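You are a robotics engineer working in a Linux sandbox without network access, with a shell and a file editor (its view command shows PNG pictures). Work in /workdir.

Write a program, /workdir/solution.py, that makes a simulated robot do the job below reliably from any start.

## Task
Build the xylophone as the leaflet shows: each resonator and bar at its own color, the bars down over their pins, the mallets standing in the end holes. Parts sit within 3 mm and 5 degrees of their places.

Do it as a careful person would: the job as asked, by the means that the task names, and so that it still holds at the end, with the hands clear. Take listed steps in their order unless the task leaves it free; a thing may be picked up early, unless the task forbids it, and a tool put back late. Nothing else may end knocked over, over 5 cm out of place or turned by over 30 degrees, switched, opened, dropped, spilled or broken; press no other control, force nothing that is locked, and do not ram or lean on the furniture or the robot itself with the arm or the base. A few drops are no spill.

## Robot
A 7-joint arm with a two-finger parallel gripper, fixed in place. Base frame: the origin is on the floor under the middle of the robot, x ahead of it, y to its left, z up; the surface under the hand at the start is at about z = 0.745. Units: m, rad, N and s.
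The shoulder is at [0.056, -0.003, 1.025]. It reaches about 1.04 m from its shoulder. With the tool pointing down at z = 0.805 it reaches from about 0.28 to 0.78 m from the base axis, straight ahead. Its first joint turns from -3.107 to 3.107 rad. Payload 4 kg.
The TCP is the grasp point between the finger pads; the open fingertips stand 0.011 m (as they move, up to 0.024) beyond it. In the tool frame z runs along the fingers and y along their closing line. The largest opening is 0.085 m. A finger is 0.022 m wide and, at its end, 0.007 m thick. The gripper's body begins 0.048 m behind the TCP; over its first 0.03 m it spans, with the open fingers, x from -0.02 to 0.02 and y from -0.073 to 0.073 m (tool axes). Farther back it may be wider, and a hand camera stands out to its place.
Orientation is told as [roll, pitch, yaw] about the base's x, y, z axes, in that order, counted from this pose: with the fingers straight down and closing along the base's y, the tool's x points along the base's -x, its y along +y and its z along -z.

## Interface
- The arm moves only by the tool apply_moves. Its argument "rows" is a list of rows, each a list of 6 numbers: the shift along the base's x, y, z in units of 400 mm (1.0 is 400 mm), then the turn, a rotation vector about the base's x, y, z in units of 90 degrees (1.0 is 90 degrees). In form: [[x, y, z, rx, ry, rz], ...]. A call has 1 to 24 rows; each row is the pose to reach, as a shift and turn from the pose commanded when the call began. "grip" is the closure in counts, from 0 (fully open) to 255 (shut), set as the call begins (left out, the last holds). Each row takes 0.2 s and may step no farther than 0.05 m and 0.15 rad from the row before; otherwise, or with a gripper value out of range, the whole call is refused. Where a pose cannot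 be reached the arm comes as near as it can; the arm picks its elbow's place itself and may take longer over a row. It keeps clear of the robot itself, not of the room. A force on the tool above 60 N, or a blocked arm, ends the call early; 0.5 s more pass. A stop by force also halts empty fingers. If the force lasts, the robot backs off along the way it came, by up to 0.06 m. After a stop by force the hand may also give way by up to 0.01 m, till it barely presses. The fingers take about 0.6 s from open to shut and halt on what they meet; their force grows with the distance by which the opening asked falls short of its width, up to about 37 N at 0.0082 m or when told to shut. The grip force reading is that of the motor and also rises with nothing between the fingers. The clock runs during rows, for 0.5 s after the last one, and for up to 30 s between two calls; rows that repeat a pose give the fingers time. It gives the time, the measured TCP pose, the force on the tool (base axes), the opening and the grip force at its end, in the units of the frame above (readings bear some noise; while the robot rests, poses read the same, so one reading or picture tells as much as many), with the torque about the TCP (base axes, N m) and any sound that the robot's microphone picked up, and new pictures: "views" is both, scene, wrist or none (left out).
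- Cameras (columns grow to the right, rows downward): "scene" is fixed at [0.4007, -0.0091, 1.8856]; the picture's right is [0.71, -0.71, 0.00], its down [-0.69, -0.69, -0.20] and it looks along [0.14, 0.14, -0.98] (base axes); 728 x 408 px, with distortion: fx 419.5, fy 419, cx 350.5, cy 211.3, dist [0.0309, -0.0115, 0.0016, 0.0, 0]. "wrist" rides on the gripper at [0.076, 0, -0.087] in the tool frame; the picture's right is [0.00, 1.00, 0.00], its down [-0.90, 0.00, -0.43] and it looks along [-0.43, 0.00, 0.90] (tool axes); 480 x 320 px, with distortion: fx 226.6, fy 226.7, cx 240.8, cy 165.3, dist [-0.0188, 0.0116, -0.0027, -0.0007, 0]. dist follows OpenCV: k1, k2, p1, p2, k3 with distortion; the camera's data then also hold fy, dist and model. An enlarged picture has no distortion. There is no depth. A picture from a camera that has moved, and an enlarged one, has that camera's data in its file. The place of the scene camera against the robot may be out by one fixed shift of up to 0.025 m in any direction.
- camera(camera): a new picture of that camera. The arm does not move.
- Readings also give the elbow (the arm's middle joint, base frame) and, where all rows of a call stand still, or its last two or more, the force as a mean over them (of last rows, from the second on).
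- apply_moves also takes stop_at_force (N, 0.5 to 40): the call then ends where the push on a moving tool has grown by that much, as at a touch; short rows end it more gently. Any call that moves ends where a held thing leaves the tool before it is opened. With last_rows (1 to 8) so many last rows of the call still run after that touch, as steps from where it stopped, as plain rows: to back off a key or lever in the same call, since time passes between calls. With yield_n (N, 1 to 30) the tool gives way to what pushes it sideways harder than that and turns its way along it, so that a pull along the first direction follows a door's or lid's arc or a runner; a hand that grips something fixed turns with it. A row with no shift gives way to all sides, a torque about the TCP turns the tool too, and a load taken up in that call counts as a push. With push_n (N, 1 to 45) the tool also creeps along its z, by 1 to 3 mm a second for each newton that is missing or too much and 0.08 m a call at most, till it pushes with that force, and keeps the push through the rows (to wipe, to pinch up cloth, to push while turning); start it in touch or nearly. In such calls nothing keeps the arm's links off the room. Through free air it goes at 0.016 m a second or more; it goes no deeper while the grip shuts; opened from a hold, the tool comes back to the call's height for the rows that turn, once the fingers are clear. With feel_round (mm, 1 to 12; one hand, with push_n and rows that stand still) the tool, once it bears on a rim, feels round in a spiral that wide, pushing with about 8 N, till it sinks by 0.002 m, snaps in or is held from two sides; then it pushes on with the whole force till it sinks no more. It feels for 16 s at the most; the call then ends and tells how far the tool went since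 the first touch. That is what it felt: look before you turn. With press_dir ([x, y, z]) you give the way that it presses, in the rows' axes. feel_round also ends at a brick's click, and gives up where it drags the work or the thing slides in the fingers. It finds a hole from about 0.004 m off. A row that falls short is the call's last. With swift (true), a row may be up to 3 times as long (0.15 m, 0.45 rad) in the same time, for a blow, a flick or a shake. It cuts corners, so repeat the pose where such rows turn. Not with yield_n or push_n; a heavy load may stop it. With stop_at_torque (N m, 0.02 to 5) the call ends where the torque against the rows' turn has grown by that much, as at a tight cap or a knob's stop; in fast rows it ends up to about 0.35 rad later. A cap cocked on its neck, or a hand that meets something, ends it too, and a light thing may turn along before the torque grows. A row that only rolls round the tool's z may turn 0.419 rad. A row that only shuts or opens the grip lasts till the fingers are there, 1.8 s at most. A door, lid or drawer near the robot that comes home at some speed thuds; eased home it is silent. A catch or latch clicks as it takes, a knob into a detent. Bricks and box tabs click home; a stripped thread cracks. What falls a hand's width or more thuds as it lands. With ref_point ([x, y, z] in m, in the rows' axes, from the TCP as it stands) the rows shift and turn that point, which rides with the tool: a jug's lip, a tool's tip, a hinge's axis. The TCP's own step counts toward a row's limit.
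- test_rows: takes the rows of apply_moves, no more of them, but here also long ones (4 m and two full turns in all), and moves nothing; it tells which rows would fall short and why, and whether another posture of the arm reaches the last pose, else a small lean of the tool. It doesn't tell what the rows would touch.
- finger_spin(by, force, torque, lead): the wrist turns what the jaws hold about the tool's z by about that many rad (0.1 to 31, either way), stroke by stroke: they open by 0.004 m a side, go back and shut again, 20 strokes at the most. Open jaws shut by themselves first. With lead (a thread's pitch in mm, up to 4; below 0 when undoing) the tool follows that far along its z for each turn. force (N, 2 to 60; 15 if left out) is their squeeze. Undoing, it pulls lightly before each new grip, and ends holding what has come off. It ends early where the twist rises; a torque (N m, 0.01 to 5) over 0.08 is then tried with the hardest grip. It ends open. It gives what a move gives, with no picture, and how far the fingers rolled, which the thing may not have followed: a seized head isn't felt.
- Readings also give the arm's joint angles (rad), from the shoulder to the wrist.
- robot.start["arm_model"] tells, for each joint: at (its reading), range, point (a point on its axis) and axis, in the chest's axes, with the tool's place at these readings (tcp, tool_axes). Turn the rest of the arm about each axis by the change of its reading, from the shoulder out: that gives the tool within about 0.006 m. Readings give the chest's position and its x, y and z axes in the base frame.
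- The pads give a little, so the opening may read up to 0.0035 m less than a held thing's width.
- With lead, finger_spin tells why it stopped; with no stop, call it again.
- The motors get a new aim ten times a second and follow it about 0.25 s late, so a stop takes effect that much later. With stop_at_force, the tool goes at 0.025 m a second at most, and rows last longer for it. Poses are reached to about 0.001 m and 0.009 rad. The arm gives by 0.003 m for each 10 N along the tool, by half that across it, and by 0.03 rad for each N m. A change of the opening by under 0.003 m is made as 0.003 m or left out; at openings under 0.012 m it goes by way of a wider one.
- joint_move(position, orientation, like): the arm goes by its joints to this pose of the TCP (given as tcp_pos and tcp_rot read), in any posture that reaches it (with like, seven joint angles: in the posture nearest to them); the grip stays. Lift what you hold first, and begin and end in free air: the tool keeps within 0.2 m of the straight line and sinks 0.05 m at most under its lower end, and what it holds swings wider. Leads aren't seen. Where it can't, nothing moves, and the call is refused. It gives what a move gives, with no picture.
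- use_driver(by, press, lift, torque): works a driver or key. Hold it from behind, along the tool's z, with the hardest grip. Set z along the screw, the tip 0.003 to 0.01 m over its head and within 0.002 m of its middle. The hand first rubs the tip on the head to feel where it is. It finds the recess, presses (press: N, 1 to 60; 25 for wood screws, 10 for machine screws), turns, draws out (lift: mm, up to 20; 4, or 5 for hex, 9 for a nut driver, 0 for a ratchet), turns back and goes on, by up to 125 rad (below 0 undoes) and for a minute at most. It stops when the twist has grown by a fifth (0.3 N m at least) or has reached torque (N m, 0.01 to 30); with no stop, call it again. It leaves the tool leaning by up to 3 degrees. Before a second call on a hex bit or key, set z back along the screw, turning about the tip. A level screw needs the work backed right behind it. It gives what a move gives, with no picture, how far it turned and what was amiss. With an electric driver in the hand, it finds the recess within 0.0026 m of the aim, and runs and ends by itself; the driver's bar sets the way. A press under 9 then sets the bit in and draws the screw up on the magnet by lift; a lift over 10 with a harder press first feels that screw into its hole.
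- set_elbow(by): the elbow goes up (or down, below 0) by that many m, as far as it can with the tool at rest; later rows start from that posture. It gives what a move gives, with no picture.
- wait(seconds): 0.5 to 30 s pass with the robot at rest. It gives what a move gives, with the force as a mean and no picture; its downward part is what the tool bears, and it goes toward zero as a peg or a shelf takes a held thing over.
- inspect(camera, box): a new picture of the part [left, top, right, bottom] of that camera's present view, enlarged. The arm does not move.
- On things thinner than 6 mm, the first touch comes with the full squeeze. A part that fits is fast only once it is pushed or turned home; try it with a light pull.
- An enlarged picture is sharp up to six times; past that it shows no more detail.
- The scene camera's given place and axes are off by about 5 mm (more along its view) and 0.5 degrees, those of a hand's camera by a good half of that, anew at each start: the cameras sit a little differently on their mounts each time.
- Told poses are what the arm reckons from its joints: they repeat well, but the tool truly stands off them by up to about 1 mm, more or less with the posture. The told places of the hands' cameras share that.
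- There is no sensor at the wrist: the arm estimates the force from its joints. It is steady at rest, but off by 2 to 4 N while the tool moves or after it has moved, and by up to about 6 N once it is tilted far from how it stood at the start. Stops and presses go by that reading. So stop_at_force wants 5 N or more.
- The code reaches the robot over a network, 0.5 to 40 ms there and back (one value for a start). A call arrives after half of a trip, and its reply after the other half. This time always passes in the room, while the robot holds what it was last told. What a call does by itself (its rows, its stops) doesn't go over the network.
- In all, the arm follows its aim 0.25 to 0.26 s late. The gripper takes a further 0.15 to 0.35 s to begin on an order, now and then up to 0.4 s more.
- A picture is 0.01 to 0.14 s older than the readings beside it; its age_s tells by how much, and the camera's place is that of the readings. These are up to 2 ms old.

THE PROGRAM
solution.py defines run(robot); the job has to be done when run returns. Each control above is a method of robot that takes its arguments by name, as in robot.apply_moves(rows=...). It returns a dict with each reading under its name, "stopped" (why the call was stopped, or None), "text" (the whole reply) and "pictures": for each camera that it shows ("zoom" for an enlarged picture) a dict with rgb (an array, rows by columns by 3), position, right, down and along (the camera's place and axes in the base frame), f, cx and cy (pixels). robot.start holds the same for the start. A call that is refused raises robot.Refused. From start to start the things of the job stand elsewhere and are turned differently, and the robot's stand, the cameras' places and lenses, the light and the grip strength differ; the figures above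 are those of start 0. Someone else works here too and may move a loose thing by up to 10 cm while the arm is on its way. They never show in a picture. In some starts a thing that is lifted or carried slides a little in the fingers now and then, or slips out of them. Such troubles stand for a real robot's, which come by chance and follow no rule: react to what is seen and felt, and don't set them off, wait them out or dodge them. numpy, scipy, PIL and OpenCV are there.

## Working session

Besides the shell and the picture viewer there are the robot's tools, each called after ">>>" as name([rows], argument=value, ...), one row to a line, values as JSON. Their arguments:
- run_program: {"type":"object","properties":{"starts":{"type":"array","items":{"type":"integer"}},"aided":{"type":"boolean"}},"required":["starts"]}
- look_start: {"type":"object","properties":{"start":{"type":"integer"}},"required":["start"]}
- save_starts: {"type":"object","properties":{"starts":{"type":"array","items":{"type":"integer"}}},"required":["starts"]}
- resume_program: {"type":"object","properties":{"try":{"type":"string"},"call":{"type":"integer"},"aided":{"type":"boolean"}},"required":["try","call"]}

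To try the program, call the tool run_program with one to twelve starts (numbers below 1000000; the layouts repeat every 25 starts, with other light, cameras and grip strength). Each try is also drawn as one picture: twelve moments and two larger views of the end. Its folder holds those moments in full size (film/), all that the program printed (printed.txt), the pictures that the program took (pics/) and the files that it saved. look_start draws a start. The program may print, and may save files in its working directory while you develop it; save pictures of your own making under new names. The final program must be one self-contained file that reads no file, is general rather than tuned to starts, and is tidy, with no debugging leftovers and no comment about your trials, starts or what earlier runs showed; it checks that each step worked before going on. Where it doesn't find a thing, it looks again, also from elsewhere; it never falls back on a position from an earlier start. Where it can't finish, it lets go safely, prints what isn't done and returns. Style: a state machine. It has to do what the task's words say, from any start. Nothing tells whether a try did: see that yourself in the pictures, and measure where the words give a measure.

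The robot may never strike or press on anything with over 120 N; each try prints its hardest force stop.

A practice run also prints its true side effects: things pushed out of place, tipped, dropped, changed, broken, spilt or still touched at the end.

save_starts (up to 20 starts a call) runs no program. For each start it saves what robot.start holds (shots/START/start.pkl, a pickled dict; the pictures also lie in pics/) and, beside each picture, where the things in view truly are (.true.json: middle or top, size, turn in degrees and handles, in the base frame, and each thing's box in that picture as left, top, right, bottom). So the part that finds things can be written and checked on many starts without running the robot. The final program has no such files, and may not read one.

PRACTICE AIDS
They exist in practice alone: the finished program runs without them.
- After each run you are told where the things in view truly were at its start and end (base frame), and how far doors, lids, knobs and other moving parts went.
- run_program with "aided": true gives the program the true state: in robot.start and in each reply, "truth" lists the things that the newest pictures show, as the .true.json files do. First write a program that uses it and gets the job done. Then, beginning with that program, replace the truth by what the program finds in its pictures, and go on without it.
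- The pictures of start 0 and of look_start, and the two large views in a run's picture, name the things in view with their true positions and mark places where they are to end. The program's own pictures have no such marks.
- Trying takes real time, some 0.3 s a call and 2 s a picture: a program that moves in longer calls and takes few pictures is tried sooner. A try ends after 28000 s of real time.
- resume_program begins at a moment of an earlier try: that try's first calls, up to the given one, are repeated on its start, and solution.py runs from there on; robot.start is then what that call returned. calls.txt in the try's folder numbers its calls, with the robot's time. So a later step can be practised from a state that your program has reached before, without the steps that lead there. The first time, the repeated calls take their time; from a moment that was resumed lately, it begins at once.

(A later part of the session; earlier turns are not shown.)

```bash
cd /workdir/dev && cat exp1.py; cat res.sh; cat build.py; cat src/05_dev.py
```

```text
def look_lean(self, tag):
    arm, scene, part, seat = self.arm, self.scene, self.part, self.transfer.seat
    deck = Box(scene.frame @ Pose(seat.t * EX), np.array([0.075, 0.05, 0])).corners()
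    view = arm.look(np.vstack([deck, part.corners()]))
    self.follow_frame(view)
    goal = scene.frame @ Pose(seat.t)
    found = self.measure([view], part.seatings(goal), leeway(1.5, 2, 1, 1))
    part.pose = part.settled(found.pose, [view])
    head, tip = ((part.pose @ p - goal @ p) / MM for p in (0 * EZ, part.tip))
    R = turn(EZ, -arm.aim.yaw)
    print(tag, "sup %.2f" % found.support, "head", (R @ head).round(1), "tip", (R @ tip)[:2].round(1), "tilt %.1f" % (part.pose.tilt / DEG), "centre %.1f" % np.hypot(*(0.533 * head + 0.467 * tip)[:2]))
    return goal, head * MM
def squeeze(self, goal, head, to, mode):
    arm, part = self.arm, self.part
    ways = [bearing(head) + k * np.pi / 2 for k in (-1, 1)]
    h0 = heading_and_lean(arm.aim)[0]
    tools = [Pose(goal.t + (tip_depth(0.025) - 0.008) * EZ, down(w)) for w in ways]
    tool = min(tools, key=lambda t: abs(wrist_angles(t)[1]))
    arm.move(tool.shifted(HOVER * EZ), gap=0.055, settle=1)
    arm.run(chain(arm.aim, (tool, 0.012)), settle=3)
    off = (arm.tool.t - tool.t) / MM
    arm.grip(0.0248 + to); g = arm.gap; f = arm.reading["grip_force"]
    if mode: arm.grip(0.0248 + to + 0.0032); arm.follow([arm.aim] * 3)
    g2 = arm.gap
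    arm.grip(0.045)
    arm.run(chain(arm.aim, (backed_off(arm.aim, 0.02), 0.01), (backed_off(arm.aim, HOVER), 0.03)))
    return look_lean(self, "   squeeze %.1f mode %d gap %.1f %.1f f %.0f off %s" % (to / MM, mode, g / MM, g2 / MM, f, off.round(1)))
def reseat(self, goal, dz):
    arm, part = self.arm, self.part
    tool = Pose(part.pose.t + (tip_depth(0.025) - 0.010) * EZ, down(arm.aim.yaw))
    arm.run(chain(arm.aim, (tool, 0.012)), 0.045, settle=2)
    arm.grip(0.0158)
    home = Pose(goal.t + (tip_depth(0.025) - 0.010 + dz) * EZ, tool.R)
    arm.run(chain(arm.aim, (home.shifted(0.008 * EZ), 0.004), (home, 0.002)), settle=2)
    arm.grip(0.041)
    arm.run(chain(arm.aim, (backed_off(arm.aim, 0.02), 0.01), (backed_off(arm.aim, HOVER), 0.03)))
    return look_lean(self, "reseat %.1f" % (dz / MM))
_check = Builder.check
def check(self):
    if isinstance(self.part, Mallet):
        goal, head = look_lean(self, "first")
        for to, mode, dz in [(0.0006, 0, -1), (-0.0015, 0, 1), (-0.0015, 1, -1), (0.0006, 0, 1), (-0.0015, 0, 0), (-0.0015, 1, 0)]:
            for k in range(2):
                goal, head = squeeze(self, goal, head, to, mode)
            goal, head = reseat(self, goal, dz * MM)
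    return _check(self)
Builder.check = check
#!/bin/bash
# res.sh RUN CALL [extra]
d=$(ls -d /workdir/runs/$1*); echo "RESUME=('$d/dev.pkl',$2)" > /tmp/resume.py; shift; shift
cd /workdir/dev; python3 build.py /tmp/resume.py "$@"; echo $d
import glob,sys,re
final=len(sys.argv)>1 and sys.argv[1]=='final'
files=sorted(glob.glob('/workdir/dev/src/[0-9]*.py'))
dev=files.pop(0)
text=''.join(open(f).read() for f in files)
if final:
    out=[]
    for l in text.split('\n'):
        if l.endswith('#DD'): out.append(l[4:-5])
        elif not l.endswith('#D'): out.append(l)
    text='\n'.join(out)
else:
    text=text.replace('\nMM = 1e-3','\n'+open(dev).read()+'MM = 1e-3',1)
    for extra in sys.argv[1:]: text+='\n'+open(extra).read()
compile(text,'solution.py','exec')
open('/workdir/solution.py','w').write(text); print(len(text.split('\n')),'lines')
import pickle, time  #D
PICS, RECS = [], []  #D
LOGF = None  #D
def log(*items):  #D
    def text(x):  #D
        if isinstance(x, Pose): return "<%.1f %.1f %.1f y%.1f t%.1f>" % (*x.t * 1e3, x.yaw / DEG, x.tilt / DEG)  #D
        if isinstance(x, tuple): return " ".join(map(text, x))  #D
        if isinstance(x, (float, np.floating)): return "%.2f" % x  #D
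        if isinstance(x, np.ndarray): return str(x.round(1).tolist())  #D
        return str(x)  #D
    print(text(items), file=LOGF, flush=True)  #D
SNAPS, RESUME = {}, None  #D
class Counted:  #D
    calls = 0  #D
    def __init__(self, robot):  #D
        self.inner, self.Refused, self.start = robot, robot.Refused, robot.start  #D
        if RESUME: self.start = pickle.load(open(RESUME[0], "rb"))["snaps"]["start"]  #D
        SNAPS["start"] = {k: self.start[k] for k in ("pictures", "arm_model", "tcp_pos", "tcp_rot", "finger_gap", "time_s")}  #D
    def __getattr__(self, name):  #D
        def call(**k):  #D
            Counted.calls += 1  #D
            return getattr(self.inner, name)(**k)  #D
        return call  #D
def frozen(x):  #D
    if isinstance(x, Pose): return ("Pose", x.t.copy(), x.R.copy())  #D
    if isinstance(x, Box): return ("Box", frozen(x.pose), x.half)  #D
    if isinstance(x, list): return [frozen(i) for i in x]  #D
    return x  #D
def thawed(x):  #D
    if isinstance(x, tuple) and x and isinstance(x[0], str): return Pose(*x[1:]) if x[0] == "Pose" else Box(thawed(x[1]), x[2])  #D
    if isinstance(x, list): return [thawed(i) for i in x]  #D
    return x  #D
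def snapshot(b, state):  #D
    if state.name in ("CHOOSE", "LOCATE", "REVIEW", "SEARCH", "SURVEY") and not b.held:  #D
        s = b.scene  #D
        SNAPS[Counted.calls] = dict(state=state.name, part=b.part and s.parts.index(b.part), mount=frozen(b.arm.mount), aim=frozen(b.arm.aim),  #D
            reading={k: v for k, v in b.arm.reading.items() if k != "pictures"}, frame=frozen(s.frame), fixtures=frozen(s.trays + s.fixtures), racks=frozen(s.racks), bare=s.bare,  #D
            parts=[(frozen(p.pose), frozen(p.seat), p.lost) for p in s.parts])  #D
def thaw_scene(s, d):  #D
    s.frame, s.fixtures, s.bare = thawed(d["frame"]), thawed(d["fixtures"]), d["bare"]  #D
    if s.bare is not None and len(s.bare): s.bare_index = cKDTree(s.bare[:, :2])  #D
    s.racks = thawed(d.get("racks", []))  #D
    s.trays, s.fixtures = s.fixtures[:2], s.fixtures[2:]  #D
    for p, (pose, seat, *more) in zip(s.parts, d["parts"]): p.pose, p.seat = thawed(pose), thawed(seat); p.lost = more[0] if more else pose is None  #D
def resumed(b):  #D
    if RESUME:  #D
        d = pickle.load(open(RESUME[0], "rb"))["snaps"][RESUME[1]]  #D
        Counted.calls = RESUME[1]  #D
        thaw_scene(b.scene, d)  #D
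        b.arm.mount, b.arm.aim, b.arm.reading, b.surveys = thawed(d["mount"]), thawed(d["aim"]), d["reading"], 1  #D
        b.part = None if d["part"] is None else b.scene.parts[d["part"]]  #D
        return State[d["state"]]  #D
```

```bash
cd /workdir/dev && cat src/10_base.py src/20_arm.py
```

```text
"""Builds the xylophone as its leaflet shows: resonators, pin rails, bars, mallets.

Every part is found in the hand camera's pictures by fitting a model of its edges. It is
looked at again just before it is gripped, measured in the fingers, lowered onto its place
under a force limit and checked there.
"""
from dataclasses import dataclass, replace
from enum import Enum, auto
from functools import cached_property, lru_cache
from itertools import product

import cv2
import numpy as np
from scipy.ndimage import gaussian_filter1d
from scipy.optimize import least_squares
from scipy.spatial import cKDTree
from scipy.spatial.transform import Rotation

MM = 1e-3
DEG = np.pi / 180
EX, EY, EZ = np.eye(3)

# ---------------------------------------------------------------- the kit (m)
# The frame's axes lie in the middle of its deck: x from red to pink, y to the back, z up.
TABLE_Z = 0.745
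TRAY_HALF, TRAY_HEIGHT = (0.165, 0.105), 0.010
RACK_HALF, RACK_HEIGHT, RACK_PITCH = (0.116, 0.054), 0.012, (0.058, 0.056)
DECK_HEIGHT = 0.085
DECK_Z = TABLE_Z + DECK_HEIGHT
DECK_HALF = (0.162, 0.056)
FRAME_HALF = (0.195, 0.066)
NOTE_X = (np.arange(8) - 3.5) * 0.040
MARK_HALF, MARK_Y = (0.0127, 0.0046), 0.0245
DOWEL_X, DOWEL_HEIGHT, RAIL_Y = 0.159, 0.012, 0.0425
END_HOLE_X, END_HOLE_RADIUS = 0.180, 0.0045
LEAFLET_HALF, LEAFLET_HEIGHT, LEAFLET_LEAN = 0.205, 0.34, 28 * DEG

COLOURS = ("red", "orange", "yellow", "green", "teal", "blue", "purple", "pink")
# The letters C to B, a character to a millimetre.
LETTERS = """
..+####+.. .++++++... ..++++++.. .+######+. ..+###+... ..######.. +######+..
.+######+. .#######+. .+######+. .+######+. .+######.. .+######+. +#######+.
.########. .########. .+######+. .+######+. .########. .+######+. +########.
+###++###+ .###++###. .+###+++.. .+###++++. +###++###. .+######+. +###++###.
+###..###+ .###..###. .+###..... .+###..... +###..###. .+######+. +###.+###+
+###..###+ .###..###. .+###..... .+###..... +###..###. .+##++##+. +###.+###.
+###..###+ .###..###. .+###..... .+######+. +###...... .###++###. +###+####.
+###..+++. .###..###. .+####++.. .+######+. +###..+++. .###++###. +#######+.
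+###...... .###..###. .+######.. .+######+. +###.+###. .###++###. +#######+.
+###...... .###..###. .+######.. .+###+++.. +###.+###. .###++###. +###+####.
+###..###+ .###..###. .+###+.... .+###..... +###..###. .###++###. +###..###+
+###..###+ .###..###. .+###..... .+###..... +###..###. +###++###+ +###..###+
+###..###+ .###..###. .+###..... .+###..... +###..###. +########+ +###..###+
+###++###+ .###..###. .+###..... .+###..... +###.+###. +########+ +###.+###+
.########+ .###++###. .+###+++.. .+###..... +###+####. +########+ +###+####.
.########. .#######+. .+######+. .+###..... .########. +###..###+ +########.
.+######+. .#######.. .+######+. .+###..... .+#######. +###..###+ +#######+.
..++##++.. .++++++... ..+++++++. .+###..... ..+###+++. +###..###+ +#####++..
"""
PAINT = np.array([(200, 48, 45), (250, 125, 42), (235, 185, 50), (70, 125, 52),
                  (45, 135, 122), (52, 72, 138), (112, 55, 128), (245, 130, 152)])
DECK_WOOD, TABLE_WOOD, TRAY_LINING = (205, 130, 68), (200, 148, 103), (75, 63, 63)
# hue and its spread (degrees), saturations between which it fades in and out, least brightness
PAINT_RANGE = ((1, 8, (0.42, 0.65, 2, 3), 0.10), (20, 8, (0.60, 0.80, 2, 3), 0.15),
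               (42, 10, (0.45, 0.68, 2, 3), 0.12), (105, 35, (0.18, 0.33, 2, 3), 0.06),
               (180, 22, (0.20, 0.35, 2, 3), 0.06), (230, 18, (0.20, 0.35, 2, 3), 0.06),
               (292, 30, (0.22, 0.38, 2, 3), 0.06), (345, 16, (0.15, 0.30, 0.53, 0.68), 0.22))

# ---------------------------------------------------------------- the robot (m)
SHOULDER = np.array([0.058, 0.0, 1.025])
UPPER_ARM, FOREARM, WRIST_TO_TCP = 0.421, 0.314, 0.310
REACH, BEND = (0.27, 0.722), (12 * DEG, 114 * DEG)
HOVER = 0.05


# ================================================================ geometry
def turn(axis, angle=1.0):
    return cv2.Rodrigues(np.asarray(axis, float) * angle)[0]


def rotvec(R):
    return Rotation.from_matrix(R).as_rotvec()


def unit(v):
    return v / np.maximum(np.linalg.norm(v, axis=-1, keepdims=True), 1e-12)


def wrap(angle):
    return (angle + np.pi) % (2 * np.pi) - np.pi


def bearing(v):
    return np.arctan2(v[1], v[0])


def level(angle):
    return np.array([np.cos(angle), np.sin(angle), 0.0])


def swing(a, b):
    """The least rotation that takes direction a to direction b."""
    axis = np.cross(a, b)
    return turn(unit(axis), np.arctan2(np.linalg.norm(axis), np.dot(a, b)))


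class Pose:
    """A rigid transform; `pose @ other` chains poses or maps rows of points."""

    def __init__(self, t=(0, 0, 0), R=np.eye(3)):
        self.t, self.R = np.array(t, float), np.array(R, float)

    def __matmul__(self, other):
        if isinstance(other, Pose):
            return Pose(self.R @ other.t + self.t, self.R @ other.R)
        return np.asarray(other) @ self.R.T + self.t

    @property
    def inv(self):
        return Pose(-self.t @ self.R, self.R.T)

    @property
    def yaw(self):
        return bearing(self.R[:, 0])

    @property
    def tilt(self):
        return np.arccos(np.clip(self.R[2, 2], -1, 1))

    def shifted(self, by):
        return Pose(self.t + by, self.R)

    def nudged(self, step, axes=None):
        """Shifted by step[:3] and turned by step[3:], both in the given axes or its own."""
        axes = self.R if axes is None else axes
        return Pose(self.t + axes @ step[:3], turn(axes @ step[3:]) @ self.R)


def ramp(value, start, end):
    return np.clip((value - start) / (end - start), 0, 1)


def flat(position, yaw=0.0):
    return Pose(position, turn(EZ, yaw))


def down(heading, lean=(0, 0, 0)):
    """Tool axes: fingers down, the camera's side toward `heading`, then turned by `lean`."""
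    return turn(lean) @ turn(EZ, heading) @ np.diag([1.0, -1.0, -1.0])


def wrist_of(tool):
    return tool.t - WRIST_TO_TCP * tool.R[:, 2]


def wrist_angles(tool):
    """How far the wrist bends and twists for this pose, with the elbow up."""
    arm = wrist_of(tool) - SHOULDER
    span = np.linalg.norm(arm)
    corner = np.arccos(np.clip((span ** 2 + FOREARM ** 2 - UPPER_ARM ** 2) / (2 * span * FOREARM), -1, 1))
    slope = np.arcsin(arm[2] / span) - corner
    x, y, z = (np.cos(slope) * level(bearing(arm)) + np.sin(slope) * EZ) @ tool.R
    return np.arccos(np.clip(z, -1, 1)), np.arctan2(y, x)


def heading_and_lean(pose):
    """Undoes `down`; the heading is counted the way round that the wrist can take."""
    tip = swing(-EZ, pose.R[:, 2])
    near = bearing(wrist_of(pose) - SHOULDER) + wrist_angles(pose)[1]
    return near + wrap(bearing(tip.T @ pose.R[:, 0]) - near), rotvec(tip)


def in_reach(tool):
    bend, twist = wrist_angles(tool)
    return (REACH[0] < np.linalg.norm(wrist_of(tool) - SHOULDER) < REACH[1]
            and BEND[0] < bend < BEND[1] and abs(twist) < 160 * DEG)


def within_reach(tool):
    """The pose, drawn toward the shoulder or pushed from it as far as the arm needs."""
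    arm = wrist_of(tool) - SHOULDER
    near, far = (np.sqrt(max(r * r - arm[2] ** 2, 0.05)) for r in REACH)
    span = np.hypot(*arm[:2])
    shift = np.clip(span, near + 0.01, far - 0.005) - span
    poses = [tool.shifted(level(bearing(arm)) * (shift - nearer)) for nearer in np.arange(0, 0.1, 0.01)]
    return next((pose for pose in poses if wrist_angles(pose)[0] < BEND[1]), poses[0])


def between(a, b, step=0.04, twist=0.13):
    """Poses from a (left out) to b, close enough together to be rows."""
    (head_a, lean_a), (head_b, lean_b) = heading_and_lean(a), heading_and_lean(b)
    angle = abs(head_b - head_a) + np.linalg.norm(lean_b - lean_a)
    count = int(np.ceil(max(np.linalg.norm(b.t - a.t) / step, angle / twist, 1)))
    return [Pose(a.t + s * (b.t - a.t),
                 down(head_a + s * (head_b - head_a), lean_a + s * (lean_b - lean_a)))
            for s in np.arange(1, count + 1) / count]


def chain(start, *legs, twist=0.13):
    """Rows from the start along (target, step) legs."""
    poses = [start]
    for target, step in legs:
        poses += between(poses[-1], target, step, twist)
    return poses[1:]


@dataclass
class Box:
    """A `light` box slides aside when the sloping back of a finger meets it."""
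    pose: Pose
    half: np.ndarray
    light: bool = False

    @staticmethod
    def spanning(low, high):
        low, high = np.array(low), np.array(high)
        return Box(Pose((low + high) / 2), np.abs(high - low) / 2)

    def distance(self, points):
        out = np.abs(self.pose.inv @ points) - self.half
        return np.linalg.norm(np.maximum(out, 0), axis=-1) + np.minimum(out.max(axis=-1), 0)

    def hides(self, eye, points):
        start = self.pose.inv @ eye
        ray = self.pose.inv @ points - start + 1e-12
        ends = np.stack([(-self.half - start) / ray, (self.half - start) / ray])
        enter, leave = ends.min(axis=0).max(axis=-1), ends.max(axis=0).min(axis=-1)
        return (enter < leave) & (enter < 1) & (leave > 0)

    def placed(self, pose):
        return Box(pose @ self.pose, self.half, self.light)

    def grown(self, by):
        return Box(self.pose, self.half + by)

    def corners(self):
        return self.pose @ (self.half * np.array(list(product((-1, 1), repeat=3))))

    @cached_property
    def bounds(self):
        extent = np.abs(self.pose.R) @ self.half
        return self.pose.t - extent, self.pose.t + extent

    def surface(self, spacing):
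        ticks = [np.linspace(-h, h, int(2 * h / spacing) + 2) for h in self.half]
        points = np.stack(np.meshgrid(*ticks), axis=-1).reshape(-1, 3)
        return self.pose @ points[np.any(np.abs(points) > self.half - 1e-9, axis=1)]


def clearance(points, boxes, margins=0.0, enough=0.03):
    """The least distance of the points from the boxes, less the points' margins."""
    margins = np.broadcast_to(margins, len(points))
    low, high = points.min(axis=0) - enough, points.max(axis=0) + enough
    least = enough
    for box in boxes:
        if np.all(box.bounds[0] < high) and np.all(box.bounds[1] > low):
            near = points[:, 2] < box.bounds[1][2] + enough
            least = (box.distance(points[near]) - margins[near]).min(initial=least)
    return least


# ================================================================ the hand's shape
def tip_depth(gap):
    """How far the fingertips stand beyond the TCP."""
    return np.interp(gap, [0.015, 0.025, 0.031, 0.041, 0.052, 0.070, 0.085],
                     [0.024, 0.0237, 0.023, 0.022, 0.0204, 0.016, 0.0105])


def finger_boxes(gap):
    tip, inner = tip_depth(gap), gap / 2
    shapes = [(0.011, inner, inner + 0.0072, tip - 0.038, tip),
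              (0.008, inner + 0.007, inner + 0.0112, tip - 0.045, tip - 0.0045),
              (0.008, inner + 0.011, inner + 0.0135, tip - 0.045, tip - 0.007),
              (0.015, inner + 0.001, inner + 0.028, tip - 0.060, tip - 0.037),
              (0.020, inner + 0.002, 0.057 + gap / 5, -0.085, tip - 0.052)]
    return [Box.spanning((-x, side * y0, z0), (x, side * y1, z1))
            for x, y0, y1, z0, z1 in shapes for side in (-1, 1)]


BODY_BOXES = [Box.spanning((-0.020, -0.040, -0.075), (0.020, 0.040, -0.048)),
              Box.spanning((-0.038, -0.043, -0.150), (0.038, 0.043, -0.075)),
              Box.spanning((-0.046, -0.046, -0.350), (0.046, 0.046, -0.150)),
              Box.spanning((0.040, -0.024, -0.125), (0.104, 0.024, -0.074)),
              Box.spanning((0.046, -0.046, -0.205), (0.100, 0.046, -0.160))]


@lru_cache
def hand_points(millimetres):
    """Points on the hand at an opening, and the room that each wants around it."""
    boxes = finger_boxes(millimetres * MM) + BODY_BOXES
    spacing = [0.006] * 6 + [0.012] * 4 + [0.02] * 5
    margin = [0.0] * 6 + [0.003] * 4 + [0.008] * 5
    points = [box.surface(step) for box, step in zip(boxes, spacing)]
    return np.concatenate(points), np.repeat(margin, [len(p) for p in points])


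# ================================================================ the arm
class Setback(Exception):
    """A step did not work out."""


class Arm:
    """Moves the tool, works the fingers and takes pictures."""

    def __init__(self, robot):
        self.robot = robot
        self.reading = robot.start
        self.aim = self.tool
        lens = robot.start["pictures"]["wrist"]
        self.lens = lens["f"], np.array([lens["cx"], lens["cy"]]), np.array(lens["rgb"].shape[1::-1])
        axes = Rotation.from_matrix(np.array(robot.start["arm_model"]["tool_axes"]).T).as_matrix()
        self.told_mount = Pose(self.tool.t, axes).inv @ told_camera(lens)
        self.mount = self.told_mount

    @property
    def tool(self):
        turned = Rotation.from_euler("xyz", self.reading["tcp_rot"]).as_matrix()
        return Pose(self.reading["tcp_pos"], turned @ down(np.pi))

    @property
    def gap(self):
        return self.reading["finger_gap"]

    def unfold(self, ahead):
        """Takes the posture with the elbow up and the wrist in the middle of its range."""
        self.follow(between(self.aim, self.aim.shifted(EZ * max(1.15 - self.aim.t[2], 0))))
        self.aim = Pose(SHOULDER * EX + 0.40 * level(ahead) + 1.12 * EZ, down(ahead))
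        self.reading = self.robot.joint_move(position=self.aim.t.tolist(),
                                             orientation=[0, 0, float(wrap(ahead - np.pi))],
                                             like=[float(ahead), 0.2, 0, 1.4, 0, 1.5, 0])

    def straighten(self, unfolding=True):
        """Brings the elbow back to the top where it has wandered off to the side."""
        first, _, third, *_ = self.reading["joint angles"]
        ahead = bearing(wrist_of(self.aim) - SHOULDER)
        if unfolding and (abs(first - ahead) > 1.6 or abs(third) > 1.5):
            log("  stop: unfolding", self.reading["joint angles"])  #D
            self.unfold(ahead)
        elif abs(third) > 0.5:
            self.reading = self.robot.set_elbow(by=0.15)
            log("  elbow", third, np.array(self.reading["joint angles"]), (self.tool.t - self.aim.t) / MM)  #D

    def follow(self, poses, gap=None, **options):
        """Runs through the poses; False where a force or a joint's end stopped it."""
        free = not options
        if gap is not None:
            options["grip"] = int(np.clip(round((0.0852 - gap) / 0.000334), 0, 255))
        while poses:
            start = self.aim
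            count = next((i for i, pose in enumerate(poses[:24])
                          if np.linalg.norm(rotvec(pose.R @ start.R.T)) > 2.8), 24)
            batch, poses = poses[:count], poses[count:]
            rows = [[*(pose.t - start.t) / 0.4, *rotvec(pose.R @ start.R.T) / (np.pi / 2)]
                    for pose in batch]
            self.reading = self.robot.apply_moves(rows=np.array(rows).tolist(), **options)
            self.aim, tool = batch[-1], self.tool
            if self.reading["stopped"] or "out of reach" in self.reading["text"]: log("  stop", self.reading["stopped"] or " ".join(l for l in self.reading["text"].split("\n") if "out of reach" in l), self.reading["contact_force"], (tool.t - self.aim.t) / MM, "" if self.reading["stopped"] else self.reading["text"].split("joint angles:")[1].split("\n")[0])  #D
            error = tool.t - self.aim.t
            twisted = np.linalg.norm(rotvec(tool.R @ self.aim.R.T)) > 0.03
            if self.reading["stopped"] or "out of reach" in self.reading["text"]:
                way = unit(self.aim.t - start.t)
                on_line = start.t + way * np.dot(tool.t - start.t, way)
                self.aim = Pose(on_line if np.linalg.norm(on_line - tool.t) < 2 * MM else tool.t,
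                                tool.R if twisted else self.aim.R)
                return False
            if free:
                gain = 1.0 if np.linalg.norm(error) > 2 * MM else 0.2
                twist = rotvec(tool.R @ self.aim.R.T) * (1.0 if twisted else 0.1)
                self.aim = Pose(self.aim.t + gain * error, turn(twist) @ self.aim.R)
        return True

    def run(self, poses, gap=None, settle=2):
        if not self.follow(poses + poses[-1:] * settle, gap):
            raise Setback("the arm was stopped on its way")

    def move(self, *targets, gap=None, settle=2):
        self.run(chain(self.aim, *((target, 0.04) for target in targets)), gap, settle)

    def creep(self, *legs, force=7.0):
        """Goes slowly along (target, step) legs; False where it touched something on the way."""
        return self.follow(chain(self.aim, *legs, twist=0.03), stop_at_force=force)

    def wipe(self, shift, force=9.0):
        """Shifts the tool while it presses downward."""
        self.follow([self.aim] * 3 + between(self.aim, self.aim.shifted(shift), 0.005), push_n=force,
                    press_dir=[0, 0, -1])
        self.aim = Pose(self.tool.t, self.aim.R)

    def grip(self, gap):
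        self.follow([self.aim] * 4, gap)
        return self.gap

    def pixels_of(self, points, tool=None):
        f, centre, _ = self.lens
        local = ((tool or self.tool) @ self.mount).inv @ np.atleast_2d(points)
        return f * local[:, :2] / np.maximum(local[:, 2:], 1e-3) + centre

    def look(self, points=None, zoom=6.0):
        """A picture from the hand, enlarged as far as it still shows the points."""
        size = self.lens[2]
        low, high = np.zeros(2), size
        if points is not None:
            pixels = np.clip(self.pixels_of(points), 0, size)
            low, high = pixels.min(axis=0), pixels.max(axis=0)
        extent = size * min(max(((high - low + 8) / size).max(), 1 / zoom), 1.0)
        return self.look_through(np.clip((low + high - extent) / 2, 0, size - extent), extent)

    def look_through(self, corner, extent):
        box = [int(round(v)) for v in (*corner, *(np.add(corner, extent)))]
        picture = self.robot.inspect(camera="wrist", box=box)["pictures"]["zoom"]
        tool = Pose(self.tool.t, told_camera(picture).R @ self.told_mount.R.T)
        PICS.append((tool @ self.mount, tool, self.gap))  #D
        return View(picture, tool @ self.mount, tool, self.gap)

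    def look_ahead(self):
        """The largest picture that the fingers stay out of."""
        size = self.lens[2]
        return self.look_through((size[0] / 6, 0), size / 1.5)

    def look_from_above(self):
        rows, columns = self.robot.start["pictures"]["scene"]["rgb"].shape[:2]
        picture = self.robot.inspect(camera="scene", box=[0, 0, columns, rows])["pictures"]["zoom"]
        PICS.append((told_camera(picture), None, 0))  #D
        return View(picture, told_camera(picture))

    def vantage(self, point, heading, distance, lean=0.0, aside=0.0):
        """A tool pose with the point in the middle of `look_ahead`, or off it by an angle to the
        side, leaning as the reach needs."""
        outward = np.cross(level(bearing(point - SHOULDER)), EZ)
        for extra in np.arange(0, 40, 5) * DEG:
            R = turn(outward, extra) @ down(heading, np.cross(level(heading), EZ) * lean)
            sight = R @ turn(EY, -11 * DEG) @ turn(EX, aside) @ EZ
            tool = Pose(point - distance * sight - R @ self.mount.t, R)
            if np.linalg.norm(wrist_of(tool) - SHOULDER) < REACH[1]:
                break
        return within_reach(tool)
```

```bash
cd /workdir/dev && cat src/40_parts.py
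```

```text
# ================================================================ the parts
TRAY_Z = TABLE_Z + TRAY_HEIGHT
ALL_ROUND = [flat((0, 0, 0), angle) for angle in np.arange(0, 360, 15) * DEG]
END_FOR_END = [Pose(), flat((0, 0, 0), np.pi)]
ROLLS = [Pose(R=turn(EX, angle * DEG)) for angle in (0, 90, -90, 180)]


@dataclass
class Grip:
    """Where the tool stands in a part's axes; only an exact grip will do to mount the part.

    `slant` is how the part stands to its goal as the fingers open to `release`.
    """
    pose: Pose
    width: float
    opening: float
    release: float
    cost: float
    exact: bool
    slant: Pose

    def putting(self, goal):
        return goal @ self.slant @ self.pose


def pinch(point, width, play, cost, exact=True, beyond=0.0, pitch=0, roll=0, heading=0, slack=None, slant=Pose()):
    """A grip with the fingertips `beyond` a point; the angles are in degrees."""
    R = turn(EX, roll * DEG) @ turn(EY, pitch * DEG) @ down(heading * DEG)
    tcp = np.array(point) + (beyond - tip_depth(width)) * R[:, 2]
    return Grip(Pose(tcp, R), width, width + 2 * play, width + 2 * (slack or play), cost, exact, slant)


SHUT = pinch(0 * EZ, 0, 0, 0)


class Part:
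    """A piece of the kit: its shape, how it is found, how it is gripped and where it belongs.

    `pose` is where it was last seen, `seat` its pose in the frame once it is mounted, `tip` the
    point that meets its place first, `entry` how far it goes down from there and `lodge` how far
    it is then eased against the wall of its hole. `spins` are the turns that leave it the same,
    `rests` the ways it may lie on the table, best first.
    """
    name, note = "", None
    spins, rests, sight, squareness, anchor, lodge = [Pose()], [], 0.26, 0.4 * DEG, 0 * EZ, 0.0

    def __init__(self):
        self.pose = self.seat = None
        self.lost = True
        self.setbacks = self.vain_searches = 0
        self.false_places, self.failed_grips = [], []

    def solids(self, pose=None):
        return [Box((pose or self.pose) @ box.pose, box.half, box.light and not self.seat) for box in self.boxes]

    def surface(self, pose=None, spacing=0.01):
        return np.concatenate([box.surface(spacing) for box in self.solids(pose)])

    @cached_property
    def all_grips(self):
        return sorted(self.grips(), key=lambda grip: grip.cost)

    def corners(self, pose=None, margin=0.0):
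        return np.concatenate([box.grown(margin).corners() for box in self.solids(pose)])

    def clue(self, view):
        """How much each pixel looks like the part."""
        return view.paints[self.note]

    def toppled(self, survey):
        """Guesses for a part that lies level, but on the wrong side."""
        return []

    def fallen(self, survey):
        """Guesses for a part that may lie at any height and slope; `lyings` are its poses about the
        middle of its `outline`."""
        long, wide = self.outline
        poses = [match @ Pose(shift * long * EX, turn(EY, pitch * DEG))
                 for z in np.arange(TABLE_Z + 0.012, DECK_Z + 0.06, 0.008)
                 for match in survey.search([(self.clue, slab_pattern(long, wide))], z, long + 0.014,
                                            np.arange(0, np.pi, 0.005 / long), apart=0.05)
                 for shift, pitch in product((0, -0.1, 0.1, -0.2, 0.2), (0, *range(-63, 64, 6)))]
        poses = [pose for pose in poses if pose.t[2] - long * abs(pose.R[2, 0]) > TABLE_Z]
        core = np.array([(x * long, y * wide, 0) for x in np.linspace(-1, 1, 13) for y in (-0.8, 0, 0.8)])
        chosen = []
        for index in np.argsort(-survey.fill(self.clue, np.array([pose @ core for pose in poses]))) if poses else []:
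            if len(chosen) < 12 and all(np.abs(poses[index] @ core - pose @ core).max() > 0.01 for pose in chosen):
                chosen.append(poses[index])
        return [pose @ lying for pose in chosen for lying in self.lyings]

    def likeness(self, views, pose):
        """How much of its outline has its paint."""
        if self.note is None:
            return 1.0
        masks = [view.covered_by(self.solids(pose)) * view.clear for view in views]
        painted = sum((mask * view.paints[self.note]).sum() for mask, view in zip(masks, views) if mask.any())
        return min(2.5 * painted / max(sum(mask.sum() for mask in masks), 1), 1.0)

    def doubts(self, pose):
        """How often a closer look has failed to find it there."""
        return sum(np.linalg.norm(pose.t - place) < 0.01 for place in self.false_places)

    def variants(self, pose):
        """Starts for a fit where the pose is known only roughly."""
        return [pose]

    def vicinity(self, pose):
        """Starts for a fit where the part may be some millimetres off, or more along its length."""
        near = around(pose, 4 * MM) + [pose @ Pose(along * MM * EX) for along in (-9, 9, -15, 15, -21, 21)]
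        return [start for other in near for start in self.variants(other)]

    def seatings(self, goal):
        """Starts for a fit where the part should be at its place."""
        return [goal, goal.shifted(4 * MM * EZ)]

    def sits_at_place(self, seat):
        """Whether a pose in the frame's axes is within the tolerance of a place for this part."""
        for place in self.places():
            off = place.inv @ seat
            shift = off @ self.anchor - self.anchor
            turned = off.tilt if self.spins is ALL_ROUND else min(
                np.linalg.norm(rotvec((off @ spin).R)) for spin in self.spins)
            if np.hypot(*shift[:2]) < 3 * MM and abs(shift[2]) < 4 * MM and turned < 4.5 * DEG:
                return True
        return False

    def seats(self, mounted):
        """The ways to lie at the first of its places that is still free."""
        taken = [part.seat.t for part in mounted if part.name == self.name]
        free = [place for place in self.places() if all(np.linalg.norm(place.t - t) > 0.03 for t in taken)]
        return [free[0] @ spin for spin in self.spins]

    def settled(self, pose, views):
        """The measured pose, put right by what is known of how the part lies."""
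        return pose

    def grounded(self, pose):
        """The pose at the exact height of the table or a tray, where the part rests squarely on one."""
        for rest, ground in product(self.rests, (TABLE_Z, TRAY_Z)):
            drop = pose.t[2] - rest.t[2] - ground
            if self.nearness(pose, rest) > np.cos(0.5 * DEG) and abs(drop) < 4 * MM:
                return pose.shifted(-drop * EZ)
        return pose

    def nearness(self, pose, rest):
        """The cosine of the angle by which a pose is tipped from a rest."""
        return max(pose.R[2] @ spin.R @ rest.R[2] for spin in self.spins)

    def rested(self, pose, ground):
        """The pose, tipped into its nearest rest on level ground."""
        rest = self.rests[self.disorder(pose)]
        up = max((pose.R @ spin.R @ rest.R[2] for spin in self.spins), key=lambda up: up[2])
        return Pose([*pose.t[:2], ground + rest.t[2]], swing(up, EZ) @ pose.R)

    def disorder(self, pose):
        """The index of the rest that is nearest to a pose."""
        return int(np.argmax([self.nearness(pose, rest) for rest in self.rests]))


class Resonator(Part):
    """Its origin is the middle of the open end; z points out of it."""
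    HEIGHTS = (0.080, 0.071, 0.063, 0.059, 0.053, 0.047, 0.041, 0.039)
    COLLAR, COLLAR_HEIGHT, BODY, FOOT, BORE = 0.0160, 0.0108, 0.01245, 0.0118, 0.0111
    spins = ALL_ROUND

    def __init__(self, note):
        super().__init__()
        self.note, self.name, self.height = note, f"{COLOURS[note]} resonator", self.HEIGHTS[note]
        self.boxes = [Box.spanning((-0.9 * r, -0.9 * r, -depth), (0.9 * r, 0.9 * r, 0))
                      for r, depth in ((self.COLLAR, self.COLLAR_HEIGHT), (self.BODY, self.height))]
        self.tip, self.entry = -self.height * EZ, self.height - self.COLLAR_HEIGHT
        self.rests = [Pose(self.height * EZ), Pose((self.height / 2, 0, self.COLLAR), turn(EY, np.pi / 2)),
                      Pose(R=turn(EY, np.pi))]
        self.outline = self.height / 2, 0.0135
        self.lyings = [spin @ self.rests[1].shifted(-self.COLLAR * EZ) for spin in END_FOR_END]

    def edges(self, eye):
        neck, foot = -self.COLLAR_HEIGHT, -self.height
        body = [wall(eye, self.BODY, foot, neck - 2 * MM, 8)]
        collar = [wall(eye, self.COLLAR, neck, 0, 3)]
        steep = unit(eye)[2]
        if steep > 0.25:
            collar.append(Edges.joined([circle(0 * EZ, self.COLLAR, 28),
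                                        circle(0 * EZ, self.BORE, 20, hole=True)], one_face=True))
        else:
            collar.append(rim(eye, self.COLLAR, 0, -1, 10))
        if steep < -0.25:
            body.append(circle(foot * EZ, self.BODY, 28))
            collar = [clear_of_disc(piece, eye, self.BODY + 2 * MM, foot) for piece in collar]
        else:
            body.append(rim(eye, self.FOOT, foot, 1, 12))
            body = [clear_of_disc(piece, eye, self.COLLAR + 1 * MM, neck) for piece in body]
        return Edges.joined(collar + body)

    def guesses(self, survey):
        mouth = [(self.clue, ring_pattern((-1, self.COLLAR))),
                 (lambda view: stands_out(view.value, 21, 0.5),
                  ring_pattern((self.BORE + MM, self.COLLAR - MM), (-1, self.BORE - MM)))]
        foot = [(self.clue, ring_pattern((-1, self.BODY), (self.COLLAR + 2 * MM, self.COLLAR + 7 * MM)))]
        side = [(self.clue, slab_pattern(*self.outline))]
        for ground in (TRAY_Z, TABLE_Z):
            yield from survey.search(mouth, ground + self.height, 0.018)
            for pose in survey.search(foot, ground + self.height, 0.024):
                yield pose @ Pose(-self.height * EZ) @ self.rests[2]
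        for pose in survey.search(side, TABLE_Z + 0.018, 0.056, np.arange(0, 180, 10) * DEG):
            yield from (pose.shifted(-2 * MM * EZ) @ lying for lying in self.lyings)

    def leeway(self, pose):
        return leeway(5, 2, 2, 0) if abs(pose.R[2, 2]) > 0.7 else np.r_[[5 * MM] * 3, 6 * DEG, 6 * DEG, 0]

    def settled(self, pose, views):
        axis = pose.R[:, 2]
        if abs(axis[2]) > np.cos(4 * DEG):
            return Pose(pose.t, self.rests[0 if axis[2] > 0 else 2].R)
        return Pose(pose.t, turn(EZ, bearing(axis)) @ turn(EY, pose.tilt))

    def grips(self):
        collar, body = 2 * self.COLLAR, 2 * self.BODY
        yield pinch(-0.0085 * EZ, collar, 0.006, 0)
        yield pinch(-0.0085 * EZ, collar, 0.003, 1)
        yield pinch(self.tip + 0.015 * EZ, body, 0.007, 1, False, pitch=180)
        for heading in (0, 180):
            yield pinch(-0.006 * EZ, collar, 0.005, 2, True, 0, -15, 0, heading)
            for (depth, cost), pitch, (play, low) in product(
                    ((max(self.height / 2, 0.023), 1), (self.height - 0.011, 2)), (90, 104, 118, 132), ((7, 7), (3, 4))):
                beyond = min(low * MM, (low + 3 - 11 * abs(np.cos(pitch * DEG))) * MM / np.sin(pitch * DEG))
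                yield pinch(-depth * EZ, body, play * MM, cost + (7 - low) + (pitch - 90) / 28, False, beyond,
                            -pitch, 0, heading)
            for pitch, cost in ((55, 2.5), (45, 3), (65, 3)):
                yield pinch(-0.005 * EZ, collar, 0.006, cost, False, 0.0085, -pitch, 0, heading)
            for beyond, cost in ((0.006, 4), (0.001, 5)):
                yield pinch(self.tip / 2, self.height, min(0.005, (0.084 - self.height) / 2), cost, False,
                            beyond, -90, 0, heading - 90)
            for pitch in (125, 135):
                yield pinch(self.tip + 0.011 * EZ, body, 0.007, 2, False, 0.007, -pitch, 0, heading)

    def places(self):
        return [Pose((NOTE_X[self.note], 0, self.COLLAR_HEIGHT))]


class Slat(Part):
    """A long part with a flat top, gripped across its width."""

    def variants(self, pose):
        return [pose @ Pose(R=turn(EX, roll * DEG)) for roll in (0, -18, 18)]

    def settled(self, pose, views):
        up = pose.R @ pose.R[2].round()
        square = np.abs(pose.R[2]).max() > np.cos(2.5 * DEG)
        return Pose(pose.t, swing(up, EZ) @ pose.R) if square else pose

    def slat_grips(self, block, places, headings):
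        """Each place is an offset along the block, its cost and whether it allows an exact grip."""
        bottom, top, width = block.bounds[0][2], block.bounds[1][2], 2 * block.half[1]
        middle = Pose((top + bottom) / 2 * EZ)
        for (offset, cost, exact), pitch, heading in product(places, (0, -15, 15, -30, 30, -45, 45), headings):
            corner, cost = 0.011 * abs(np.sin(pitch * DEG)), cost + (pitch / 15) ** 2
            for height, play, drop, extra in ((2, 3, 0, 0), (2, 2, 0, 0.5), (7.3, 2, 0, 2.3), (7.3, 2, 3, 2.4)):
                yield pinch((offset, 0, bottom + height * MM + corner), width, play * MM, cost + extra,
                            exact and abs(pitch) <= 30, 0, pitch, 0, heading, 1.3 * MM, Pose(drop * MM * EZ))
            for roll in (-10, 10, -20, 20, -30, 30):
                sine, cosine = abs(np.sin(roll * DEG)), np.cos(roll * DEG)
                lift = (width * sine + (top - bottom) * (cosine - 1)) / 2
                slant = middle @ Pose(lift * EZ, turn(EX, -roll * DEG)) @ middle.inv
                shallow = [((0.0008 - corner) / np.cos(pitch * DEG), 2.5)] * (abs(roll) == 10)
                for beyond, extra in ((0.0045 + lift - corner, 0), (0.004 - corner / 2, 2), *shallow):
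                    yield pinch(middle.t + offset * EX, width * cosine + (top - bottom) * sine, 3 * MM,
                                cost + abs(roll) / 4 + extra, False, beyond, pitch, roll, heading, slant=slant)


class Bar(Slat):
    """Its origin is its middle; x points to the top of its letter and z out of that face."""
    LENGTHS = (0.180, 0.170, 0.160, 0.156, 0.147, 0.139, 0.131, 0.128)
    WIDTH, THICKNESS, HOLE = 0.026, 0.013, 0.0035

    def __init__(self, note):
        super().__init__()
        self.note, self.name = note, f"{COLOURS[note]} bar"
        self.half = np.array([self.LENGTHS[note], self.WIDTH, self.THICKNESS]) / 2
        self.boxes = [Box(Pose(), self.half, light=True)]
        top = self.half[2] * EZ
        self.tip, self.entry = -top, Rail.PIN_HEIGHT
        on_end = [Pose(R=turn(EY, side * np.pi / 2)) for side in (-1, 1)]
        self.rests = [way.shifted(np.abs(way.R[2]) @ self.half * EZ) for way in ROLLS[:1] + on_end + ROLLS[1:]]
        self.outline, self.lyings = self.half[:2], [Pose(-top / 2), ROLLS[1]]
        self.face = Edges.joined([oblong(top, self.half, (20, 7)),
                                  *(circle(top + side * RAIL_Y * EX, self.HOLE, 10, hole=True)
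                                    for side in (-1, 1))], one_face=True)

    def edges(self, eye):
        """The face that shows broadest and its sides; the far border of a mere sliver stands for both."""
        roll = max(ROLLS, key=lambda roll: eye @ roll.R[:, 2] * np.abs(self.half @ roll.R[:, 1]))
        eye, half = eye @ roll.R, np.abs(self.half @ roll.R)
        face = self.face if half[1] > half[2] else oblong(half[2] * EZ, half, (20, 5))
        side = -(unit(eye - face.points) * face.inward).sum(axis=1) * 2 * half[2]
        return Edges.joined([face[(side < 0) | (side > 2.5 * MM)], flanks(eye, half, -half[2], (14, 7))]).placed(roll)

    def guesses(self, survey):
        top = [(self.clue, slab_pattern(*self.outline))]
        for pose in survey.search(top, TRAY_Z + 0.011, self.half[0] + 0.014, np.arange(0, 180, 3) * DEG,
                                  apart=0.05):
            yield pose.shifted(self.tip)

    def toppled(self, survey):
        edge = [(self.clue, slab_pattern(self.half[0], self.half[2], halo=0.01))]
        for ground in (TABLE_Z, TRAY_Z):
            for pose in survey.search(edge, ground + self.half[1], self.half[0] + 0.014, np.arange(0, 180, 3) * DEG):
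                yield pose @ ROLLS[1]

    def leeway(self, pose):
        return np.r_[5 * MM, 5 * MM, 5 * MM, 10 * DEG, 3 * DEG, 3 * DEG]

    def settled(self, pose, views):
        """The letter tells which way round it lies; where a blank face shows, it is on the other."""
        pose = super().settled(pose, views)
        ways = [pose @ roll @ spin for roll in (ROLLS[0], ROLLS[3]) for spin in END_FOR_END]
        return max(ways, key=lambda way: self.letter_match(views, way))

    def letter_match(self, views, pose):
        """How well the letter matches, from 0 to 1; between a letter and a blank where no view shows it."""
        glyph = np.float32([[".+#".index(mark) for mark in row.split()[self.note % 7]]
                            for row in LETTERS.strip().splitlines()])
        glyph = cv2.GaussianBlur(cv2.resize(np.pad(glyph, 2), None, fx=4, fy=4), (0, 0), 1)
        field = grid_on(pose @ Pose(-self.tip), (0.014, 0.009), 0.25 * MM)
        matches, weights = [], []
        for view in views:
            facing = unit(view.camera.t - pose.t) @ pose.R[:, 2]
            if facing > 0.3 and view.sees(field[::16, ::16]).all():
                patch = np.ascontiguousarray(view.read(view.project(field), view.lab)[::-1, ::-1, 0].T)
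                matches.append(np.abs(cv2.matchTemplate(patch, glyph, cv2.TM_CCOEFF_NORMED)).max())
                weights.append(facing / view.pixel_size(pose.t) ** 2)
        return np.average(matches, weights=weights) if matches else 0.7

    def grips(self):
        """It can be taken on any side. Slanting grips at its ends turn it over, by standing it on end."""
        places = [(offset, abs(offset) / 0.015, abs(offset) < 0.03) for offset in (0, -0.025, 0.025, -0.048, 0.048)]
        for roll in ROLLS:
            long, wide, high = half = np.abs(self.half @ roll.R)
            slanting = [pinch((end * (long - 0.025), 0, 2 * MM - high + 0.011 * np.sin(pitch * DEG)), 2 * wide,
                              play * MM, 6 - play / 4 + (pitch != 45), False, 0, end * pitch, 0, heading)
                        for end, heading, pitch, play in product((-1, 1), (0, 180), (45, 32, 58), (8, 3))]
            for grip in [*self.slat_grips(Box(Pose(), half), places, (0, 180)), *slanting]:
                yield replace(grip, pose=roll @ grip.pose, slant=roll @ grip.slant @ roll.inv,
                              exact=grip.exact and roll is ROLLS[0])

    def places(self):
        return [flat((NOTE_X[self.note], 0, Rail.HEIGHT + self.half[2]), np.pi / 2)]

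    def seats(self, mounted):
        """It goes where the pins of the mounted rails stand."""
        front, back = sorted((rail.seat @ (NOTE_X[self.note] * np.sign(rail.seat.R[0, 0]) * EX)
                              for rail in mounted if isinstance(rail, Rail)), key=lambda pin: pin[1])
        return [flat([*(front + back)[:2] / 2, Rail.HEIGHT + self.half[2]], bearing(back - front))]


class Rail(Slat):
    """Its origin is the middle of the felt; x runs along it and z along the pins."""
    HALF, FELT_HALF = (0.1665, 0.008), (0.153, 0.006)
    HEIGHT, FELT, PIN, PIN_HEIGHT, HOLE = 0.016, 0.0025, 0.00175, 0.020, 0.0035
    name, spins, sight, squareness = "pin rail", END_FOR_END, 0.42, 0.12 * DEG
    tip, entry, rests = -HEIGHT * EZ, DOWEL_HEIGHT, [Pose(HEIGHT * EZ), ROLLS[1].shifted(HALF[1] * EZ)]
    outline, lyings = FELT_HALF, [Pose()]

    def __init__(self):
        super().__init__()
        long, wide = self.HALF
        self.boxes = [Box.spanning((-long, -wide, -self.HEIGHT), (long, wide, 0))]
        self.boxes += [Box.spanning((x - self.PIN, -self.PIN, 0), (x + self.PIN, self.PIN, self.PIN_HEIGHT))
                       for x in NOTE_X]
        self.wood = Box.spanning((-long, -wide, -self.HEIGHT), (long, wide, -self.FELT))
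        self.face = oblong(0 * EZ, self.FELT_HALF, (32, 5))
        self.holes = [circle(side * DOWEL_X * EX - self.FELT * EZ, self.HOLE, 8, hole=True) for side in (-1, 1)]

    def edges(self, eye):
        pins = Edges.joined([wall(eye, self.PIN, 3 * MM, self.PIN_HEIGHT - 3 * MM, 3, x * EX) for x in NOTE_X])
        if eye[2] > abs(eye[1]) / 2:
            return Edges.joined([self.face, *self.holes, pins, flanks(eye, self.HALF, -self.HEIGHT, (20, 3))])
        rolled, half = self.wood.pose @ ROLLS[1 if eye[1] < 0 else 2], self.wood.half[[0, 2, 1]]
        side = [oblong(half[2] * EZ, half, (28, 5)), flanks(rolled.inv @ eye, half, -half[2], (14, 3))]
        return Edges.joined([Edges.joined(side).placed(rolled), pins[~self.wood.hides(eye, pins.points)]])

    def clue(self, view):
        return stands_out(view.value * (1 - view.saturation), 15, 0.3)

    def guesses(self, survey):
        felt = [(self.clue, slab_pattern(*self.outline))]
        return survey.search(felt, TRAY_Z + 0.011, 0.17, np.arange(0, 180, 1.5) * DEG)

    def toppled(self, survey):
        side = [(lambda view: view.dark_brown, slab_pattern(*self.HALF))]
        for ground in (TABLE_Z, TRAY_Z):
            for match in survey.search(side, ground + self.HALF[1], 0.18, np.arange(0, 180, 1.5) * DEG, count=3):
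                yield from (match @ roll @ self.wood.pose.inv for roll in ROLLS[1:3])

    def leeway(self, pose):
        return np.r_[6 * MM, 5 * MM, 5 * MM, 10 * DEG, 2 * DEG, 2 * DEG]

    def grips(self):
        """Gripped toward one end, that end stays in the camera's view. On its side, it is taken by two pins."""
        yield from self.slat_grips(self.boxes[0], ((0.076, 0, True), (0, 3, False)), (0,))
        pitch = NOTE_X[1] - NOTE_X[0]
        for x, roll, heading in product(np.arange(-3, 4) * pitch, (45, 58, 70, 90), (-90, 90)):
            point = (x, 0.011 * np.cos(roll * DEG) + 1.5 * MM - self.HALF[1], 0.011 * np.sin(roll * DEG) + 3 * MM)
            yield pinch(point, pitch + 2 * self.PIN, 5 * MM, 4 + abs(x) / 0.03 + roll / 45, False, 0, 0, -roll, heading)

    def places(self):
        return [Pose((0, side * RAIL_Y, self.HEIGHT)) for side in (1, -1)]


class Mallet(Part):
    """Its origin is the middle of its head; z points away from the shaft."""
    HEAD, SHAFT, LENGTH, CHAMFER = 0.0124, 0.004, 0.180, 0.0025
    name, spins, sight = "mallet", ALL_ROUND, 0.30
    tip, entry, lodge = -LENGTH * EZ, 0.036, 0.003
    anchor = tip + entry / 2 * EZ
    rests = [Pose((LENGTH / 2, 0, HEAD), turn(EY, np.arccos((HEAD - SHAFT) / LENGTH)))]

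    def __init__(self):
        super().__init__()
        self.boxes = [Box(Pose(), np.full(3, 0.85 * self.HEAD)),
                      Box.spanning((-self.SHAFT, -self.SHAFT, -self.LENGTH), (self.SHAFT, self.SHAFT, 0))]

    def edges(self, eye):
        facing = Pose(R=swing(EZ, unit(eye)))
        share = self.HEAD / np.linalg.norm(eye)
        head = circle(self.HEAD * share * EZ, self.HEAD * np.sqrt(1 - share ** 2), 32).placed(facing)
        end = (rim(eye, self.SHAFT, self.CHAMFER - self.LENGTH, 1, 10) if unit(eye - self.tip)[2] > 0.9
               else rim(eye, self.SHAFT - self.CHAMFER / 2, -self.LENGTH, 1, 10))
        shaft = Edges.joined([wall(eye, self.SHAFT, self.CHAMFER - self.LENGTH, -self.HEAD, 18), end])
        aside = np.linalg.norm(np.cross(unit(eye - shaft.points), shaft.points), axis=1)
        return Edges.joined([head, shaft[aside > self.HEAD + 2 * MM]])

    def leanings(self, pose, pivot):
        return [pose] + [pose @ Pose(pivot, turn(level(angle * DEG), lean * DEG)) @ Pose(-pivot)
                         for lean, step in ((1.6, 60), (3.2, 30)) for angle in range(0, 360, step)]

    def variants(self, pose):
        return self.leanings(pose, 0 * EZ) if pose.tilt < 10 * DEG else [pose]

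    def seatings(self, goal):
        return self.leanings(goal, self.anchor)

    def clue(self, view):
        return -stands_out(view.value, 61, 0.6)

    def heads(self, survey, z, count):
        spot = ring_pattern((-1, self.HEAD), (self.HEAD + 2 * MM, self.HEAD + 7 * MM))
        return survey.search([(self.clue, spot)], z, 0.022, count=count)

    def guesses(self, survey):
        return self.heads(survey, TRAY_Z + self.LENGTH, 16)

    def fallen(self, survey):
        return [Pose(head.t, swing(EZ, -self.shaft_from(head.t, survey.views)))
                for z in np.arange(TABLE_Z + self.HEAD, DECK_Z + 0.08, 0.012) for head in self.heads(survey, z, 4)]

    def shaft_from(self, head, views):
        """The direction from a head in which the views show a thin stick most plainly."""
        slopes, headings = np.meshgrid(np.arange(-40, 41, 2.5) * DEG, np.arange(0, 360, 1.5) * DEG)
        ways = np.column_stack([np.cos(slopes.ravel()) * f(headings.ravel()) for f in (np.cos, np.sin)]
                               + [np.sin(slopes.ravel())])
        ways = ways[(head + self.LENGTH * ways)[:, 2] > TABLE_Z - 0.005]
        points = head + ways[:, None] * np.linspace(0.025, 0.97 * self.LENGTH, 12)[:, None]
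        score = np.zeros(len(ways))
        for view in views:
            if view.frames(head, 0):
                aside = 1.7 * self.SHAFT * unit(np.cross(ways, view.camera.t - head))[:, None]
                left, middle, right = (view.read(view.project(points + k * aside), view.lab) for k in (-1, 0, 1))
                score += np.minimum(np.minimum(np.linalg.norm(middle - left, axis=2),
                                               np.linalg.norm(middle - right, axis=2)), 10).mean(axis=1)
        return ways[score.argmax()]

    def leeway(self, pose):
        return leeway(5, 4, 3, 0)

    def settled(self, pose, views):
        return Pose(pose.t, swing(EZ, pose.R[:, 2]) if pose.tilt < 30 * DEG
                    else turn(EZ, bearing(pose.R[:, 2])) @ turn(EY, pose.tilt))

    def grips(self):
        """At the pitches of the exact grips, the camera sees the tip past the head."""
        for pitch, beyond, cost in ((0, 10, 0), (12, 10, 1), (-12, 10, 2), (24, 10, 4), (35, 4, 8), (-57, 6, 9)):
            yield pinch(0 * EZ, 2 * self.HEAD, 0.008, cost, True, beyond * MM, pitch)
        for pitch, heading in product((-90, -80, -100, -70, -110), (0, 180)):
            for (play, beyond), skew in product(((8, 8), (4, 4)), (0, -25, 25, -45, 45)):
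                yield pinch(0 * EZ, 2 * self.HEAD, play * MM, 4 - beyond / 4 + abs(skew) / 15, False,
                            beyond * MM, pitch, 0, heading + skew)
            for along in (0.04, 0.08, 0.12, 0.16):
                yield pinch(-along * EZ, 2 * self.SHAFT, 0.005, 3 + along / 0.03, False, 0.003, pitch, 0, heading)

    def places(self):
        return [Pose((side * END_HOLE_X, 0, self.LENGTH - self.entry)) for side in (-1, 1)]
```

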